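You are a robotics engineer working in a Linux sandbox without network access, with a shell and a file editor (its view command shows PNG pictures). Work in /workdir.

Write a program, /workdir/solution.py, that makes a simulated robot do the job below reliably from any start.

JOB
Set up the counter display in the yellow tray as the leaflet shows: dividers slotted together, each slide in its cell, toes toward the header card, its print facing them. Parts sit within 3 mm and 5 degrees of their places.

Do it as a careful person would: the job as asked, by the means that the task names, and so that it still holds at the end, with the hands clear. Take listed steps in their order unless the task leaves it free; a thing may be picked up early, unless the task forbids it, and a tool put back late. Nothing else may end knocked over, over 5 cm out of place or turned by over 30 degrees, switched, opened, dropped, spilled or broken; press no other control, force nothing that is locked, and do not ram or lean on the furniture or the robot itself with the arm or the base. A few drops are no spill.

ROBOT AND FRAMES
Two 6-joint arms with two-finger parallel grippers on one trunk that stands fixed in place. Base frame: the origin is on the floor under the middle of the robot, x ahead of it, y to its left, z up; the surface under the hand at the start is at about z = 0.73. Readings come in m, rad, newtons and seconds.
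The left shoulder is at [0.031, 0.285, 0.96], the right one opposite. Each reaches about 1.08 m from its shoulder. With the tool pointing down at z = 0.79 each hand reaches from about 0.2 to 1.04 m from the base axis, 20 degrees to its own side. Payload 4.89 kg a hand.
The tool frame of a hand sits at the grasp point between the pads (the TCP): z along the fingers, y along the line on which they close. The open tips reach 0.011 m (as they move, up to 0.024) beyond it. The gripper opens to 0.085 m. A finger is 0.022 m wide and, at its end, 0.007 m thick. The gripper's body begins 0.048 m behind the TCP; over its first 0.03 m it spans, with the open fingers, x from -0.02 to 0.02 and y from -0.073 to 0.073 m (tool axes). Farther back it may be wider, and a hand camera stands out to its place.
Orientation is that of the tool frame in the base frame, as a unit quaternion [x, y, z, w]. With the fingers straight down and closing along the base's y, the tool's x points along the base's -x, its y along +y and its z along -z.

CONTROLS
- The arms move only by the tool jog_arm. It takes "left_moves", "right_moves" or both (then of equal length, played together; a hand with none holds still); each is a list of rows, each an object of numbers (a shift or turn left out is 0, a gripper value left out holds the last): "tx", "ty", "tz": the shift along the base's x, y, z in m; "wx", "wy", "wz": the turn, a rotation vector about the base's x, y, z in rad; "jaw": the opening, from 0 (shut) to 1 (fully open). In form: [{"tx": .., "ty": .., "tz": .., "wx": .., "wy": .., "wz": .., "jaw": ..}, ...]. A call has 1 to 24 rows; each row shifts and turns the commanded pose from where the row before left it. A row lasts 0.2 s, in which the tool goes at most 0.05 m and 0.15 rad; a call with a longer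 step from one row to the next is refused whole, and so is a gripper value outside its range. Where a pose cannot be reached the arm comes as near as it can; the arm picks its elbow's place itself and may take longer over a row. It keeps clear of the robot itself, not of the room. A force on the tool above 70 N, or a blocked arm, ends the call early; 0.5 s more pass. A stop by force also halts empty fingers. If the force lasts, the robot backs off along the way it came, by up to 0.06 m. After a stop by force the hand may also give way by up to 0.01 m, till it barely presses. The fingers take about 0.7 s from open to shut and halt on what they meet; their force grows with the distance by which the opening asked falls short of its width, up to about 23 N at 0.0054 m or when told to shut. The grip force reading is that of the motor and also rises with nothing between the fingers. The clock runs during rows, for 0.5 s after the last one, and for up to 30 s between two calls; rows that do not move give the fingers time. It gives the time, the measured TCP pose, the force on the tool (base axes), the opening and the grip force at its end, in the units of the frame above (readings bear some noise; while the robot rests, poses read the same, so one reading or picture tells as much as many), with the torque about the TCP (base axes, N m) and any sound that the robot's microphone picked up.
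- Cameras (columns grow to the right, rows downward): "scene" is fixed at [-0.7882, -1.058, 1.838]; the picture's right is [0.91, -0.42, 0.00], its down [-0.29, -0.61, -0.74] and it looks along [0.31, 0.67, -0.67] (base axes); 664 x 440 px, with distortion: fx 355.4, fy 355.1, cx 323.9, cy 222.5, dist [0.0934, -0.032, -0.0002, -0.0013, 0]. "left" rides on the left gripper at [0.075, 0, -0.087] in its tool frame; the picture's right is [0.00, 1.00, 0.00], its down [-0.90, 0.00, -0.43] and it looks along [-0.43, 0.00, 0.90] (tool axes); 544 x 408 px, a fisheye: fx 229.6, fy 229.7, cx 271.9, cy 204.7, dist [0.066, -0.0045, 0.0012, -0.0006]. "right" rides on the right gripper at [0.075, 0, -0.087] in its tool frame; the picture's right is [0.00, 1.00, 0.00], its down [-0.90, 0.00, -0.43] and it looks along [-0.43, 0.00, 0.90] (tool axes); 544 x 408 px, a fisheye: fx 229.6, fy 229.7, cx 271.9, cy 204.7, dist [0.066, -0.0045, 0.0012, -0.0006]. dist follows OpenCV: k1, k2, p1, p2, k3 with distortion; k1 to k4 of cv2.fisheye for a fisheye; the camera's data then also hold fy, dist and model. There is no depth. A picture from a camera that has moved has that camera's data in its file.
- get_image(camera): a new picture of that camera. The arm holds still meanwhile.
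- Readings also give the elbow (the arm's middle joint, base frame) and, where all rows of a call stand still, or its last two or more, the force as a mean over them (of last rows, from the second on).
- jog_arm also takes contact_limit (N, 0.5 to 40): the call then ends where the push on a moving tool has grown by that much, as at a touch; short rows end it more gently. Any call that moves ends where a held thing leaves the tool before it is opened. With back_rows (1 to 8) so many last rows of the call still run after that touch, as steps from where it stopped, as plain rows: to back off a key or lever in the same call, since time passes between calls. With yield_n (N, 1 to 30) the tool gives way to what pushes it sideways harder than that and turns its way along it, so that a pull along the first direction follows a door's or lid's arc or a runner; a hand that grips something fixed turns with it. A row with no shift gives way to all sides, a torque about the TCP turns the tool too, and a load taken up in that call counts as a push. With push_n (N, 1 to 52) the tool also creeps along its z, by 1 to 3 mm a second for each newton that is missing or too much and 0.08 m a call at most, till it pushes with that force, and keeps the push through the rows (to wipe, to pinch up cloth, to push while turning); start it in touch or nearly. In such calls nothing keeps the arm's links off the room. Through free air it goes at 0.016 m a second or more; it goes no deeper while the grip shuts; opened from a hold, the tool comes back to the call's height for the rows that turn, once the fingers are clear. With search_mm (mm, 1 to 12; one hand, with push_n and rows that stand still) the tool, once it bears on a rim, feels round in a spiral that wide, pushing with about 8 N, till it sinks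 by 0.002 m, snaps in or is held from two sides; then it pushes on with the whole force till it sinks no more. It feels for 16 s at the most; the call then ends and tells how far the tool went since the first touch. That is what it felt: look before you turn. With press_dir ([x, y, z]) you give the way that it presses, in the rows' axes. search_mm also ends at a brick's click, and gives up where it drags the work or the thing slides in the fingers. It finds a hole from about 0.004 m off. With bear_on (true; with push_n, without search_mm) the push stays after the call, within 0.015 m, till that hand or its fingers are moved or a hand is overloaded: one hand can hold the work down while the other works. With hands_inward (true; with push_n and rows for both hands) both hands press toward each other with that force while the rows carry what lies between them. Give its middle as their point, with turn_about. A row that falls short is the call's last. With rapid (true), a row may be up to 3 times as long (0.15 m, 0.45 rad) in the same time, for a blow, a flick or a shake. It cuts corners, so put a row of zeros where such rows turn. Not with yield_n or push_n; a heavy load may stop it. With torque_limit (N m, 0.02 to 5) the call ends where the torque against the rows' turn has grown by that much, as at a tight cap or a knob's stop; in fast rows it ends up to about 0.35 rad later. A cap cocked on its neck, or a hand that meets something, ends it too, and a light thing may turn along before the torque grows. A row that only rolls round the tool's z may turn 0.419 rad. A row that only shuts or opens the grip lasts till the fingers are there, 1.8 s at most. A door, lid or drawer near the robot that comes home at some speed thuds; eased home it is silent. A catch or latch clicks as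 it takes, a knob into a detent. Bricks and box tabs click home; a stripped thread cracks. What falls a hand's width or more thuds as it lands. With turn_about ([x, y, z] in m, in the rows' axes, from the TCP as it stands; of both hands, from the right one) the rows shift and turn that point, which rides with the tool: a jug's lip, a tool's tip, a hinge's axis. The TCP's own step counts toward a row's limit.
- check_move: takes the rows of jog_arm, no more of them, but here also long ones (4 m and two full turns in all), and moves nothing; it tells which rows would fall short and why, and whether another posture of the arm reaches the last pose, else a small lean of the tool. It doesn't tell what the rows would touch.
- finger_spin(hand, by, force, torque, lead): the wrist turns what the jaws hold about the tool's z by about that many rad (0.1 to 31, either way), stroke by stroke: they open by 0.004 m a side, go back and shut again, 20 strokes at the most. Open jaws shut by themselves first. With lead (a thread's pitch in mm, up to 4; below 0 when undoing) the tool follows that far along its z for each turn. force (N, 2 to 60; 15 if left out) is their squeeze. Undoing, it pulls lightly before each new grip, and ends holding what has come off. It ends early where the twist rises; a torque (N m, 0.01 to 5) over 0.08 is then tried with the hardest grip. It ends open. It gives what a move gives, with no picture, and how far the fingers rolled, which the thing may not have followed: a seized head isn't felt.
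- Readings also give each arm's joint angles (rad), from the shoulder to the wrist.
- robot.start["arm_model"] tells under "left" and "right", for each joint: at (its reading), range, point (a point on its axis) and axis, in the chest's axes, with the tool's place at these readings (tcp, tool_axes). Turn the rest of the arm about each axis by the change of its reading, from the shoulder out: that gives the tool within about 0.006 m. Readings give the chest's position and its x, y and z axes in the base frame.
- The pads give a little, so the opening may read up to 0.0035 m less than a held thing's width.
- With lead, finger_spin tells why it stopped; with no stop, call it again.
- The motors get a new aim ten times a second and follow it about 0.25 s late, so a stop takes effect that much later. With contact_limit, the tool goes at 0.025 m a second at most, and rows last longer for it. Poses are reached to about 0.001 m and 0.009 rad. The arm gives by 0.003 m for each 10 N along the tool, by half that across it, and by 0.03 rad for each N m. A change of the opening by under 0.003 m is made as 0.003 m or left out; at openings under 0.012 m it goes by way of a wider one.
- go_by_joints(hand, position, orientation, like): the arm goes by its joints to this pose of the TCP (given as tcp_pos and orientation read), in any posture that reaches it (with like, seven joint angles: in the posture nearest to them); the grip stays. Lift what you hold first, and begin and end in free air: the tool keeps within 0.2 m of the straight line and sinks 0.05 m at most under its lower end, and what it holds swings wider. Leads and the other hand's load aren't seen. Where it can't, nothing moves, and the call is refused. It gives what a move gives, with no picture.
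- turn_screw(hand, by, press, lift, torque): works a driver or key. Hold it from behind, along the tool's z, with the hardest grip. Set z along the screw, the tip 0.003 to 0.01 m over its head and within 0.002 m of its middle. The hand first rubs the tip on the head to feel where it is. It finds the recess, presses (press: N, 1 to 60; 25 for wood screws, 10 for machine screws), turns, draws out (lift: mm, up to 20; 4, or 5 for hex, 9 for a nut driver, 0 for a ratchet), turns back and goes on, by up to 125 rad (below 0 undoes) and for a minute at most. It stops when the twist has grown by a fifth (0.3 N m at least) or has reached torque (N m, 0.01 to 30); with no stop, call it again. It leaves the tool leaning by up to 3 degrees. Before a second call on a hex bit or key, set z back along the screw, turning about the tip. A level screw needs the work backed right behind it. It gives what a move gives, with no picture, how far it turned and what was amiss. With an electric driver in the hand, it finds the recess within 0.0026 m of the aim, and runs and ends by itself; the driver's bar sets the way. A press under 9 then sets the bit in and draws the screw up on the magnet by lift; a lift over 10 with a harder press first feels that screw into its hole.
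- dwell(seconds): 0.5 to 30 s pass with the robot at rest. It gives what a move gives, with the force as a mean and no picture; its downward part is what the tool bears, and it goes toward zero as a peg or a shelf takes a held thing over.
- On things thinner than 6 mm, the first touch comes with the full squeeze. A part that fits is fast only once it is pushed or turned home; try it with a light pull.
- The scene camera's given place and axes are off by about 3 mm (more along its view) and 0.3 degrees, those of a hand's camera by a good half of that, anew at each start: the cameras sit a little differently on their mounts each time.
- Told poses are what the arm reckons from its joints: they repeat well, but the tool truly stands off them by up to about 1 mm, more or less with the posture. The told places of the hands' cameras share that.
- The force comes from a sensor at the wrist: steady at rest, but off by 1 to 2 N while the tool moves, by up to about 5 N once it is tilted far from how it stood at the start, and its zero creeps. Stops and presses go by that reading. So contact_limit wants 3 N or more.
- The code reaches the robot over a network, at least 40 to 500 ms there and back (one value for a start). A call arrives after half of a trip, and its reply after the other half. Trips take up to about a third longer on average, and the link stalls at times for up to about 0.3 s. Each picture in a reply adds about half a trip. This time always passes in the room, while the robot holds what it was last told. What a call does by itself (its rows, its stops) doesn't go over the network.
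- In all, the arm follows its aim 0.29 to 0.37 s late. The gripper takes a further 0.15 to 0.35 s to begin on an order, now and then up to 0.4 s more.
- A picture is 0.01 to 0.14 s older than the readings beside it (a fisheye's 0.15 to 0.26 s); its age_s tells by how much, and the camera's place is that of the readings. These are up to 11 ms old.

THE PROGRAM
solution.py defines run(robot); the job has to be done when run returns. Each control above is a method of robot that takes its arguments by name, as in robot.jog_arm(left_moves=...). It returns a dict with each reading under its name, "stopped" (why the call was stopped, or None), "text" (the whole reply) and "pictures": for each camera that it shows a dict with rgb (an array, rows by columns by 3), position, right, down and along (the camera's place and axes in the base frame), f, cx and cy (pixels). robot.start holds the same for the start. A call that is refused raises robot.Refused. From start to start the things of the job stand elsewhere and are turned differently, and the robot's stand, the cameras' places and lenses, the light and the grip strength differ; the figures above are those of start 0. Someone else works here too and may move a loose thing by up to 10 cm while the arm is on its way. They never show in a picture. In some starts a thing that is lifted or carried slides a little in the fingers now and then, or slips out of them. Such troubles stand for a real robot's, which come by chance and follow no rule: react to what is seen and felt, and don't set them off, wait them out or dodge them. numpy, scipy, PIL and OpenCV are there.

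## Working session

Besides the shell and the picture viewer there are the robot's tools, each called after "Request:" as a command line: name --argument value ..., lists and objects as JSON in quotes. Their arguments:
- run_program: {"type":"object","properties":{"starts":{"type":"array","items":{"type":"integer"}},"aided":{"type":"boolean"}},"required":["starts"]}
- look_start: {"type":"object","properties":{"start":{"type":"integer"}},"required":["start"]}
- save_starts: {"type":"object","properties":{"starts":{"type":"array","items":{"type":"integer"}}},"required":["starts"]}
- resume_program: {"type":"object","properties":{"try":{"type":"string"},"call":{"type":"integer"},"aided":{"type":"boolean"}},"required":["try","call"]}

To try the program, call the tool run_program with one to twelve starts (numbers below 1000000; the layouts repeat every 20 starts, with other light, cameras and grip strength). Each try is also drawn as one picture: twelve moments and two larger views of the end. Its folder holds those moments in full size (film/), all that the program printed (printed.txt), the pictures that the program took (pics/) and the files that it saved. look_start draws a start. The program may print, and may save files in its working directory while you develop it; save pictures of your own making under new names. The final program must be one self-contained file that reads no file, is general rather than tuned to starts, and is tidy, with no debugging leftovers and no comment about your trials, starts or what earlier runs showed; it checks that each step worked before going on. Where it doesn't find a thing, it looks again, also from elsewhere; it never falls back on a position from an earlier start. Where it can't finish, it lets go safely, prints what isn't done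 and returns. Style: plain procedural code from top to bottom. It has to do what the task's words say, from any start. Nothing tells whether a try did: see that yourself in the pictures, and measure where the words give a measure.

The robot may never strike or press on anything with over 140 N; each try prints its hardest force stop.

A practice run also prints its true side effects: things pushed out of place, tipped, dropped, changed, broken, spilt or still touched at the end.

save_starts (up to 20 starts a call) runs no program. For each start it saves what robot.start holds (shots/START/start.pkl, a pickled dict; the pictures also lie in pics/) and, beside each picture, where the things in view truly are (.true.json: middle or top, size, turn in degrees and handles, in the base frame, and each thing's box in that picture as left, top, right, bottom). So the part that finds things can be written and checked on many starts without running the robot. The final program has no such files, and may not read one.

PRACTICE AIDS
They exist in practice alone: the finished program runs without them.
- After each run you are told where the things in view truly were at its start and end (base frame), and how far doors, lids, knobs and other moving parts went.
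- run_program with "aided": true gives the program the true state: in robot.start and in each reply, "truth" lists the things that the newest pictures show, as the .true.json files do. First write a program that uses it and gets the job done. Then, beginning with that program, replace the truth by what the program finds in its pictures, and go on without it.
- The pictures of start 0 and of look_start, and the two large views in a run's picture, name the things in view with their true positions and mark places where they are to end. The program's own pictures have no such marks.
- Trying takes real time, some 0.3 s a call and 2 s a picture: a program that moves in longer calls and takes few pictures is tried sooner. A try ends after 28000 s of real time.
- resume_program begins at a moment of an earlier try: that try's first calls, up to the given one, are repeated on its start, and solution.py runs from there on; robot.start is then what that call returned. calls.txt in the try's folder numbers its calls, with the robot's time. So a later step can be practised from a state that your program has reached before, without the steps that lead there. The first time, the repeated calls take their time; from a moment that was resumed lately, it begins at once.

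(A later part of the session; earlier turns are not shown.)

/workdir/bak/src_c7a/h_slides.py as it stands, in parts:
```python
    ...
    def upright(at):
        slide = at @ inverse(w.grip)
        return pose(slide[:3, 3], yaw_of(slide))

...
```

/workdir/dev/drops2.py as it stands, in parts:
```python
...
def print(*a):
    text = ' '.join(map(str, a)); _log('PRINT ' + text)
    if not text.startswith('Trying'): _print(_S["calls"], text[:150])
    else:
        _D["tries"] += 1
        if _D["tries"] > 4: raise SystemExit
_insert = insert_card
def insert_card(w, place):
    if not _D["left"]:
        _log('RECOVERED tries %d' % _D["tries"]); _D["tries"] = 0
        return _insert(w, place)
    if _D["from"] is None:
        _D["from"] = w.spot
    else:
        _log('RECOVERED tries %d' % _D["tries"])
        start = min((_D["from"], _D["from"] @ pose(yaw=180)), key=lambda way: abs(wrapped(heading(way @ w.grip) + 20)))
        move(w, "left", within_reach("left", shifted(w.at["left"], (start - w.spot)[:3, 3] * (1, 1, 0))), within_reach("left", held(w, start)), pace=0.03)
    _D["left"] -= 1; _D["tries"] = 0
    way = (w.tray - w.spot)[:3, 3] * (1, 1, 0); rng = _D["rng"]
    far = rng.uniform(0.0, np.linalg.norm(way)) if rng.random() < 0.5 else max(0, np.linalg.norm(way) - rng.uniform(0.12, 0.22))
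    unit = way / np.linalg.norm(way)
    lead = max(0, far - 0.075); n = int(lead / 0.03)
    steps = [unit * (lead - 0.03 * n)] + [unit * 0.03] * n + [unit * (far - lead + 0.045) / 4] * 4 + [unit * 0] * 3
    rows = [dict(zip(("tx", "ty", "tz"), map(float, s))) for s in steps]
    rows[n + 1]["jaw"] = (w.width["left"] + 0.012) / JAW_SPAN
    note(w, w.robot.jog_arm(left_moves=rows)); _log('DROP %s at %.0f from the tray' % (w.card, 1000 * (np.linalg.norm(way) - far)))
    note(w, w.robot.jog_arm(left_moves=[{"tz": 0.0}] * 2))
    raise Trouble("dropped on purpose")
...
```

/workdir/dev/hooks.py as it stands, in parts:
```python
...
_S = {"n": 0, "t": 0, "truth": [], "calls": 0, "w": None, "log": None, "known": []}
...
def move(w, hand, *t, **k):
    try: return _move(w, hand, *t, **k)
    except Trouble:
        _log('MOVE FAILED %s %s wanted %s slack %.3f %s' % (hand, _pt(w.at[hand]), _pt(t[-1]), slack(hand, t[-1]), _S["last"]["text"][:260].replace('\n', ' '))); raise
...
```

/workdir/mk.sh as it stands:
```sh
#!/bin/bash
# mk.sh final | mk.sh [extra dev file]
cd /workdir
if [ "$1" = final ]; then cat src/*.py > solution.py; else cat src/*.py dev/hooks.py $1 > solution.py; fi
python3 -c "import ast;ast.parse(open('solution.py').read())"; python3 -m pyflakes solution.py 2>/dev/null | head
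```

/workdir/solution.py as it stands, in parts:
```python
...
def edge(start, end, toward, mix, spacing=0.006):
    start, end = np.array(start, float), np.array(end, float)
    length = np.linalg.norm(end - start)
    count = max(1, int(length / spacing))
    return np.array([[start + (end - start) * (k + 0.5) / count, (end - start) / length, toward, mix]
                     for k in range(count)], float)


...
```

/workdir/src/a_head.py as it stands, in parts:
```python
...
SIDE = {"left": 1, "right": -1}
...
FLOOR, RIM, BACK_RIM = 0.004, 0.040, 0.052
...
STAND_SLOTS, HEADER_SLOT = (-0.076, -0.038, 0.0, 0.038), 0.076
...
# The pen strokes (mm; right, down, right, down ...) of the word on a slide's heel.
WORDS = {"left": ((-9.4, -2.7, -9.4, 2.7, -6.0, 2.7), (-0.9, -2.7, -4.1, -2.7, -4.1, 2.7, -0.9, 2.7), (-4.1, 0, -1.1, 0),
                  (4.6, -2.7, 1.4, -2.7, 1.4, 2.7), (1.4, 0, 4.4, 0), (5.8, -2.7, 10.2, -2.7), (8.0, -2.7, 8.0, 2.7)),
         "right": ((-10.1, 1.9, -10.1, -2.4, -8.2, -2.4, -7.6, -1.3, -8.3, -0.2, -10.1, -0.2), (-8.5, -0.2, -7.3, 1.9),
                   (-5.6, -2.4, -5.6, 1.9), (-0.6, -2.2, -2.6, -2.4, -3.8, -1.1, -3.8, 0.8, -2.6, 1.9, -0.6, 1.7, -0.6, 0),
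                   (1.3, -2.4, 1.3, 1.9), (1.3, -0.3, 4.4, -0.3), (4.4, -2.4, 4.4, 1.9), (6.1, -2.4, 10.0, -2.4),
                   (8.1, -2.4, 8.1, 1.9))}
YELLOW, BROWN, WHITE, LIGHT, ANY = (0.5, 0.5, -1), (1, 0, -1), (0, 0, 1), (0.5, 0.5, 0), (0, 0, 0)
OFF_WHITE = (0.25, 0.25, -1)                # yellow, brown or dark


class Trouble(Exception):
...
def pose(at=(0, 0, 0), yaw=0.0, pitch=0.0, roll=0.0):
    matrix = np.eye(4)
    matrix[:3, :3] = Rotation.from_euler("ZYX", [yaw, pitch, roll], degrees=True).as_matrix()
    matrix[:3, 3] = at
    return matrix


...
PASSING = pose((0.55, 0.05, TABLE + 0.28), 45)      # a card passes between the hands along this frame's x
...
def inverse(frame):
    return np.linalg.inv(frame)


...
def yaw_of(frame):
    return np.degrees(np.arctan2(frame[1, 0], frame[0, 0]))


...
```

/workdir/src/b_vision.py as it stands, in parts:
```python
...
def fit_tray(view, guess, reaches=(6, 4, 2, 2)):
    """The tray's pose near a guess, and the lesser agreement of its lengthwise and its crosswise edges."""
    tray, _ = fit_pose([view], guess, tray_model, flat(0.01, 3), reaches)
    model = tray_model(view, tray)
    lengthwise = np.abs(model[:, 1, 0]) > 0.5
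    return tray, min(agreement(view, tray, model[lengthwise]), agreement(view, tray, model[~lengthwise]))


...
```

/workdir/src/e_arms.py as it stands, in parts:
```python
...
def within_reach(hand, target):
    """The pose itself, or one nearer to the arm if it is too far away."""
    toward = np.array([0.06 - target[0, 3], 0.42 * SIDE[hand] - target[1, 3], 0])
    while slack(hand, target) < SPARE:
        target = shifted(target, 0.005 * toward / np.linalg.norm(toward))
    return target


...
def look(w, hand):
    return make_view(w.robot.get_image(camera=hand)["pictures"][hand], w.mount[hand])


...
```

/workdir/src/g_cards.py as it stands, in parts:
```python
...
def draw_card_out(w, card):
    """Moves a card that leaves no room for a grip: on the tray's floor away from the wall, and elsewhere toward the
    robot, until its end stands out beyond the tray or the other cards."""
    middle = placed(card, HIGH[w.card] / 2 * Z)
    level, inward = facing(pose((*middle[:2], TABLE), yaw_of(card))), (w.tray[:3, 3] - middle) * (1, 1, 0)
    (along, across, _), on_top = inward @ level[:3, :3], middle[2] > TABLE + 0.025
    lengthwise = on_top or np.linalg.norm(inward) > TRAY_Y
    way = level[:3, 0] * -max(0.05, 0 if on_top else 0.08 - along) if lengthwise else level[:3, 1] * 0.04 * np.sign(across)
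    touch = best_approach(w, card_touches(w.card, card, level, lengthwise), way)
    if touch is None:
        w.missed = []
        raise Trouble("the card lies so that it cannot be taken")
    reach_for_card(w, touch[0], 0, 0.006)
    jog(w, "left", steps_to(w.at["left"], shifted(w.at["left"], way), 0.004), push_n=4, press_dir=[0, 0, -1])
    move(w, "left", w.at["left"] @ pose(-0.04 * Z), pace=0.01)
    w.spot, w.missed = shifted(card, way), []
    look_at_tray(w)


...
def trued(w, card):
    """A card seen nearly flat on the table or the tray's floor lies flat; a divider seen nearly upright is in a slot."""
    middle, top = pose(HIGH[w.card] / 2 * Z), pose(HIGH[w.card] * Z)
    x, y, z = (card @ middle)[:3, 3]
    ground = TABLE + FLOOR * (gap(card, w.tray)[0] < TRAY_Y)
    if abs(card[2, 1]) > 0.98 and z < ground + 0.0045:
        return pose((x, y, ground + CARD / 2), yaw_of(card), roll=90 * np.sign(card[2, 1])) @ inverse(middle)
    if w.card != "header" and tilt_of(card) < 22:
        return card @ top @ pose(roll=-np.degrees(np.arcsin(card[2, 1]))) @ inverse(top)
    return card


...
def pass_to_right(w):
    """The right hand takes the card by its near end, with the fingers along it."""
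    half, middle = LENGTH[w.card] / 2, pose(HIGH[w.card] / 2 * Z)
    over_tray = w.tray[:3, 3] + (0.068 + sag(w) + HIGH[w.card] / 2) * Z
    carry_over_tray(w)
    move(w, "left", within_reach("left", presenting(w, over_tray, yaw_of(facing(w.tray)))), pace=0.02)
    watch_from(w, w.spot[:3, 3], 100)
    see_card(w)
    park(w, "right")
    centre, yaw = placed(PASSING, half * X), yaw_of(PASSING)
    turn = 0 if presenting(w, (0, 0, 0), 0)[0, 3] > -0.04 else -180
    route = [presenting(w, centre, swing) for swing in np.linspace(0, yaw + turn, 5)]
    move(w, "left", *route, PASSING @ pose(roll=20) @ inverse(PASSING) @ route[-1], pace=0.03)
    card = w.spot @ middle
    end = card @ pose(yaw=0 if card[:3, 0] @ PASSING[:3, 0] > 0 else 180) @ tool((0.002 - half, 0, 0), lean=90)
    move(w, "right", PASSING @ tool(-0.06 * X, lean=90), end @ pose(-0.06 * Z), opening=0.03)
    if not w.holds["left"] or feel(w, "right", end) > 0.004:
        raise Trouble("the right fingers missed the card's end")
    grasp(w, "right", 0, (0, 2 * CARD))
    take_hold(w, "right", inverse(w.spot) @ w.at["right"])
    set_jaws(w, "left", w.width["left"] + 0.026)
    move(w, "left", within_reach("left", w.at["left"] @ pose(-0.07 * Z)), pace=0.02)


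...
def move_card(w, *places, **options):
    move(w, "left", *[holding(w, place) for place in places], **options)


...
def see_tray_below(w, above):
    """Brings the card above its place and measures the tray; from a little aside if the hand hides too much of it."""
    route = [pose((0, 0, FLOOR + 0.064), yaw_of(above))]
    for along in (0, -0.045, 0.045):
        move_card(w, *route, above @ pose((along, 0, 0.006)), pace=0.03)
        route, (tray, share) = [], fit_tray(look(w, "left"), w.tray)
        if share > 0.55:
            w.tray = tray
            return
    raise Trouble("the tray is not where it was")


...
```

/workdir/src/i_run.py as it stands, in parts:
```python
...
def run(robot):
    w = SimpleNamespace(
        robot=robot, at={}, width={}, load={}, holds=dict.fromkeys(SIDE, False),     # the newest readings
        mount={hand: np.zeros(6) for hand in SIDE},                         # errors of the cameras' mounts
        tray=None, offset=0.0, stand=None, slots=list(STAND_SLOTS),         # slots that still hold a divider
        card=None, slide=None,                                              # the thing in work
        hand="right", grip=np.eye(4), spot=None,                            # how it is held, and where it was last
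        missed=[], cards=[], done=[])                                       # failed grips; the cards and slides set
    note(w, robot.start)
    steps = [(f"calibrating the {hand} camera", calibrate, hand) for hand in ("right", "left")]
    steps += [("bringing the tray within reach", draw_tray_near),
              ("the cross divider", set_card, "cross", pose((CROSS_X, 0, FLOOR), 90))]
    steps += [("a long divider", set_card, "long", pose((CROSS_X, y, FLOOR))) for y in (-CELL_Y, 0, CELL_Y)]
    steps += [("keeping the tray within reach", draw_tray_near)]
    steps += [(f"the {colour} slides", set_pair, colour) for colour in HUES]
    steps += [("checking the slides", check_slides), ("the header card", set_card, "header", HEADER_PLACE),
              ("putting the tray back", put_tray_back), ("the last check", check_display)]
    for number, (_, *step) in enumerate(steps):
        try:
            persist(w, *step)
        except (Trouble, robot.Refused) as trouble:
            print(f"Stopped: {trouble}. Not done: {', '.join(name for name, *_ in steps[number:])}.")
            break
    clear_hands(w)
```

```bash
cd /workdir; python3 - <<'EOF'
def sub(p,old,new):
    s=open(p).read(); assert s.count(old)==1,(p,old,s.count(old)); open(p,'w').write(s.replace(old,new))
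p='src/g_cards.py'
sub(p,'''    """Brings the card above its place and measures the tray; from a little aside if the hand hides too much of it."""
    route = [pose((0, 0, FLOOR + 0.064), yaw_of(above))]
    for along in (0, -0.045, 0.045):
        move_card(w, *route, above @ pose((along, 0, 0.006)), pace=0.03)
        route, (tray, share) = [], fit_tray(look(w, "left"), w.tray)
        if share > 0.55:
''','''    """Brings the card near its place and measures the tray, from where the hand and the card leave it in sight."""
    move_card(w, pose((0, 0, FLOOR + 0.064), yaw_of(above)), pace=0.03)
    for along, enough in ((0, 0.55), (-0.045, 0.55), (0.045, 0.55), (0, 0.33)):
        move_card(w, above @ pose((along, -0.025 * (w.card == "header"), 0.006)), pace=0.03)
        tray, share = fit_tray(look(w, "left"), w.tray)
        if share > enough:
''')
sub(p,'''    move(w, "left", *route, PASSING @ pose(roll=20) @ inverse(PASSING) @ route[-1], pace=0.03)
''','''    route.append(PASSING @ pose(roll=20) @ inverse(PASSING) @ route[-1])
    move(w, "left", *[within_reach("left", post) for post in route], pace=0.03)
''')
sub('dev/drops2.py','''def insert_card(w, place):
''','''def insert_card(w, place):
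    if _S["calls"] > globals().get("_CALLS", 850): raise SystemExit
''')
EOF
awk 'length>120 {print FILENAME": "FNR": "length}' src/*.py; cat src/d_slides.py; cat src/*.py > /tmp/all.py; python3 - <<'EOF'
import ast,re
s=open('/tmp/all.py').read(); t=ast.parse(s)
names=[]
for n in t.body:
    if isinstance(n,ast.FunctionDef): names.append(n.name)
    elif isinstance(n,ast.Assign):
        for x in ast.walk(n.targets[0]):
            if isinstance(x,ast.Name): names.append(x.id)
print([n for n in names if len(re.findall(r'\b'+n+r'\b',s))<2])
EOF
```

```text
src/a_head.py: 52: 121
src/a_head.py: 55: 123
src/g_cards.py: 272: 123
src/g_cards.py: 295: 121


# ---------------------------------------------------------------- the slides

def slide_parts():
    """The corners of three convex bodies that make up a slide: heel, forefoot and strap."""
    along = np.array([-67, -66, -63.5, -59, -53, -45, -25, -10, 5, 20, 35, 46, 54, 60, 64, 66.2, 67]) / 1000
    half = np.array([0, 7.4, 13.2, 16.8, 19.1, 19.8, 19.6, 20.3, 23.9, 25.5, 25.8, 24.2, 21.2, 17.2, 12.5, 5.3, 0])
    sole = np.array([(x * shrink, side * y * shrink, z) for x, y in zip(along, half / 1000) for side in (1, -1)
                     for z, shrink in ((0.0005, 0.94), (0.006, 1.0), (0.015, 1.01))])
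    strap = [(x, wide * np.cos(a), 0.014 + (top - 0.014) * np.sin(a) ** 0.62)
             for x, wide, top in ((-0.0106, 0.022, 0.043), (0.0135, 0.0245, 0.036), (0.037, 0.026, 0.0265))
             for a in np.linspace(0, 3.14, 13)]
    return [sole[sole[:, 0] < -0.005], sole[sole[:, 0] > -0.015], np.array(strap)]


def slide_model(tint, squash=1.0):
    """The outline that a slide of this tint shows to a camera; a grip on the strap squashes it lengthwise."""
    parts = [(part - STRAP * X) * (squash, 1, 1) + STRAP * X for part in slide_parts()]

    def outline(view, frame):
        pixels = [project(view, placed(frame, part)).astype(np.float32) for part in parts]
        orders = [cv2.convexHull(corners, returnPoints=False)[:, 0] for corners in pixels]
        edges = []
        for k, (part, order) in enumerate(zip(parts, orders)):
            for a, b in zip(part[order], part[np.roll(order, 1)]):
                if np.linalg.norm(a - b) > 1e-4:
                    inward = part.mean(axis=0) - (a + b) / 2
                    edges += [(k, point) for point in edge(a, b, inward / np.linalg.norm(inward), tint, 0.004)]
        spots = project(view, placed(frame, [point[0] for _, point in edges]))
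        return np.array([point for (k, point), spot in zip(edges, spots.tolist())
                         if all(cv2.pointPolygonTest(pixels[j][orders[j]], spot, True) < -0.2
                                for j in range(len(parts)) if j != k)])

    return outline


def fit_slide(view, guess, colour, reaches=(8, 5, 3, 2)):
    return fit_pose([view], guess, slide_model(TINT[colour]), flat(0.01, 8), reaches)


def fit_either_way(view, guess, colour):
    """As fit_slide, where it is not known which end is the heel. On a bright table an orange rim looks yellow."""
    tints = [TINT[colour]] + [YELLOW] * (colour == "orange")
    return best_of(fit_pose([view], guess @ pose(yaw=turn), slide_model(tint), flat(0.01, 8), (8, 5, 3, 2))
                   for turn in (0, 180) for tint in tints)


def colour_mask(view, colour):
    hue, saturation = hue_and_saturation(np.minimum(view["rgb"], view["glare"]))
    glare = cv2.GaussianBlur(view["rgb"].max(axis=2), (0, 0), 0.8) > 0.96 * view["glare"]
    low, high, least = (np.where(glare, pale, plain) for pale, plain in zip(PALE[colour], (*HUES[colour], 0.22)))
    return np.uint8((hue > low) & (hue < high) & (saturation > least) & ((saturation < 0.62) | (hue < HUES[colour][1])))


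def search_slides(view, colour):
    """The poses of the slides of this colour that stand on the table or on the tray's floor."""
    cell = 0.003
    rgb, clear, points = plan_view(view, pose((0.7, -0.1, TABLE + 0.02)), 0.45, 0.7, cell)
    mask = sample(colour_mask(view, colour), project(view, points)) * clear
    groups = []
    for blob in blobs(cv2.morphologyEx(mask, cv2.MORPH_OPEN, np.ones((3, 3), np.uint8)), 0.003 / cell ** 2):
        spots = points[blob][:, :2]
        if np.median(rgb[blob].max(axis=1)) < 0.43:
            continue
        if len(spots) < 0.011 / cell ** 2:
            groups.append(spots)
        elif len(spots) < 0.022 / cell ** 2:
            offsets = (spots - spots.mean(axis=0)) @ np.linalg.eigh(np.cov(spots.T))[1]
            groups += [spots[side * offset > 0] for offset in offsets.T for side in (1, -1)]
    fits = []
    for spots in groups:
        axis = np.linalg.eigh(np.cov(spots.T))[1][:, 1]
        guess = pose((*spots.mean(axis=0), TABLE), np.degrees(np.arctan2(axis[1], axis[0])))
        fits.append(fit_either_way(view, guess, colour))
    return [slide for slide, share in sorted(fits, key=lambda found: -found[1]) if share > 0.6]


def search_stray(views, colour, near, others):
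    """The pose, however tilted, of the highest slide that these pictures show near a point, or None.
    The space that has its colour in all pictures, less that of the other slides, tells where to start."""
    across, up = np.arange(-0.16, 0.16, 0.004), np.arange(0, 0.12, 0.004)
    grid = np.stack(np.meshgrid(across, across, up, indexing="ij"), -1) + (near[0], near[1], TABLE)
    solid = np.all([sample(colour_mask(view, colour), project(view, grid)) for view in views], axis=0)
    for other in others:
        x, y, z = np.moveaxis(placed(inverse(other), grid), -1, 0)
        solid &= (np.abs(x) > 0.07) | (np.abs(y) > 0.03) | (z > np.where(x < -0.02, 0.03, 0.045))
    labels, count = label(solid)
    bodies = [grid[labels == k + 1] for k in range(count) if np.sum(labels == k + 1) > 300]
    found, model = [], slide_model(TINT[colour])
    for body in sorted(bodies, key=lambda body: np.linalg.norm((body.mean(axis=0) - near)[:2]))[:3]:
        axis = np.linalg.eigh(np.cov(body.T))[1][:, 2]
        yaw, pitch = np.degrees([np.arctan2(axis[1], axis[0]), -np.arcsin(axis[2])])
        starts = [pose(body.mean(axis=0), yaw, pitch, roll) @ pose(yaw=turn) @ pose((-0.003, 0, -0.016))
                  for roll in range(0, 360, 45) for turn in (0, 180)]
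        fits = [fit_pose(views, start, model, [0.01] * 3 + [25, 10, 10], (12, 7, 4)) for start in starts]
        slide, share = fit_pose(views, best_of(fits)[0], model, [0.005] * 3 + [10, 5, 5])
        if share > 0.65 and all(gap(slide, other)[0] > 0.012 for other in others):
            found.append(slide)
    return max(found, key=lambda slide: placed(slide, 0.016 * Z)[2], default=None)


def word_scores(view, slide):
    """How well each foot's word matches the print on a slide's heel."""
    cell = 0.00025
    grey = plan_view(view, slide @ pose((-0.053, 0, 0.015), 180), 0.0065, 0.0135, cell)[0].mean(axis=2)

    def relief(image):
        return cv2.GaussianBlur(image, (0, 0), 1.5) - cv2.GaussianBlur(image, (0, 0), 6)

    scores = {}
    for foot, strokes in WORDS.items():
        ink = np.zeros(grey.shape, np.uint8)
        lines = [np.int32(16 * (np.reshape(stroke, (-1, 2)) / 1000 + (0.0135, 0.0065)) / cell) for stroke in strokes]
        cv2.polylines(ink, lines, False, 255, 4, cv2.LINE_AA, 4)
        word = relief(-cv2.GaussianBlur(np.float32(ink), (0, 0), 1.5))[10:-10, 12:-12]
        scores[foot] = cv2.matchTemplate(relief(grey), word, cv2.TM_CCOEFF_NORMED).max()
    return scores
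['run']
```

```bash
cd /workdir; python3 - <<'EOF'
def sub(p,old,new):
    s=open(p).read(); assert s.count(old)==1,(p,old,s.count(old)); open(p,'w').write(s.replace(old,new))
p='src/a_head.py'; s=open(p).read()
i=s.index('WORDS = {'); j=s.index('YELLOW, BROWN')
s=s[:i]+'''WORDS = {
    "left": ((-9.4, -2.7, -9.4, 2.7, -6.0, 2.7), (-0.9, -2.7, -4.1, -2.7, -4.1, 2.7, -0.9, 2.7), (-4.1, 0, -1.1, 0),
             (4.6, -2.7, 1.4, -2.7, 1.4, 2.7), (1.4, 0, 4.4, 0), (5.8, -2.7, 10.2, -2.7), (8.0, -2.7, 8.0, 2.7)),
    "right": ((-10.1, 1.9, -10.1, -2.4, -8.2, -2.4, -7.6, -1.3, -8.3, -0.2, -10.1, -0.2), (-8.5, -0.2, -7.3, 1.9),
              (-5.6, -2.4, -5.6, 1.9), (-0.6, -2.2, -2.6, -2.4, -3.8, -1.1, -3.8, 0.8, -2.6, 1.9, -0.6, 1.7, -0.6, 0),
              (1.3, -2.4, 1.3, 1.9), (1.3, -0.3, 4.4, -0.3), (4.4, -2.4, 4.4, 1.9), (6.1, -2.4, 10.0, -2.4),
              (8.1, -2.4, 8.1, 1.9))}

# Mixes of red, green and blue that are strong on one side of an edge.
'''+s[j:]
open(p,'w').write(s)
p='src/g_cards.py'
sub(p,'''    way = level[:3, 0] * -max(0.05, 0 if on_top else 0.08 - along) if lengthwise else level[:3, 1] * 0.04 * np.sign(across)
''','''    pull = 0.05 if on_top else max(0.05, 0.08 - along)
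    way = level[:3, :3] @ (-pull * X if lengthwise else 0.04 * np.sign(across) * Y)
''')
sub(p,'''"""A card seen nearly flat on the table or the tray's floor lies flat; a divider seen nearly upright is in a slot."""''','''"""A card seen nearly flat on the table or the tray's floor lies flat; a nearly upright divider is upright."""''')
p='src/i_run.py'
sub(p,'''        robot=robot, at={}, width={}, load={}, holds=dict.fromkeys(SIDE, False),     # the newest readings
        mount={hand: np.zeros(6) for hand in SIDE},                         # errors of the cameras' mounts
        tray=None, offset=0.0, stand=None, slots=list(STAND_SLOTS),         # slots that still hold a divider
        card=None, slide=None,                                              # the thing in work
        hand="right", grip=np.eye(4), spot=None,                            # how it is held, and where it was last
        missed=[], cards=[], done=[])                                       # failed grips; the cards and slides set
''','''        robot=robot,
        at={}, width={}, load={}, holds=dict.fromkeys(SIDE, False),     # the newest readings
        mount={hand: np.zeros(6) for hand in SIDE},                     # errors of the cameras' mounts
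        tray=None, offset=0.0,                                          # the tray, and how far it has been slid
        stand=None, slots=list(STAND_SLOTS),                            # the stand, and its slots with a divider
        card=None, slide=None,                                          # the thing in work
        hand="right", grip=np.eye(4), spot=None,                        # how it is held, and where it was last
        missed=[], cards=[], done=[])                                   # failed grips; the cards and slides set
''')
EOF
awk 'length>120 {print FILENAME": "FNR": "length}' src/*.py; ./mk.sh final; wc -l solution.py; cp -r src bak/src_c11c; cp solution.py bak/solution_v1.py; cat > dev/judge.py <<'EOF'
# python3 dev/judge.py RUN : measures the end state from the truth in each try's folder
import sys,glob,os
for d in sorted(glob.glob('/workdir/runs/%s_*'%sys.argv[1]))[:1]: print(os.listdir(d)[:8], [f for f in os.listdir(d) if not f.endswith('.pkl')])
EOF
python3 dev/judge.py 039
```

```text
1744 solution.py
['v087.pkl', 'v377.pkl', 'v125.pkl', 'v445.pkl', 'v091.pkl', 'v005.pkl', 'v611.pkl', 'v322.pkl'] ['log.txt', 'film', 'calls.txt', 'solution.py', 'printed.txt', 'pics', 'film.png']
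```

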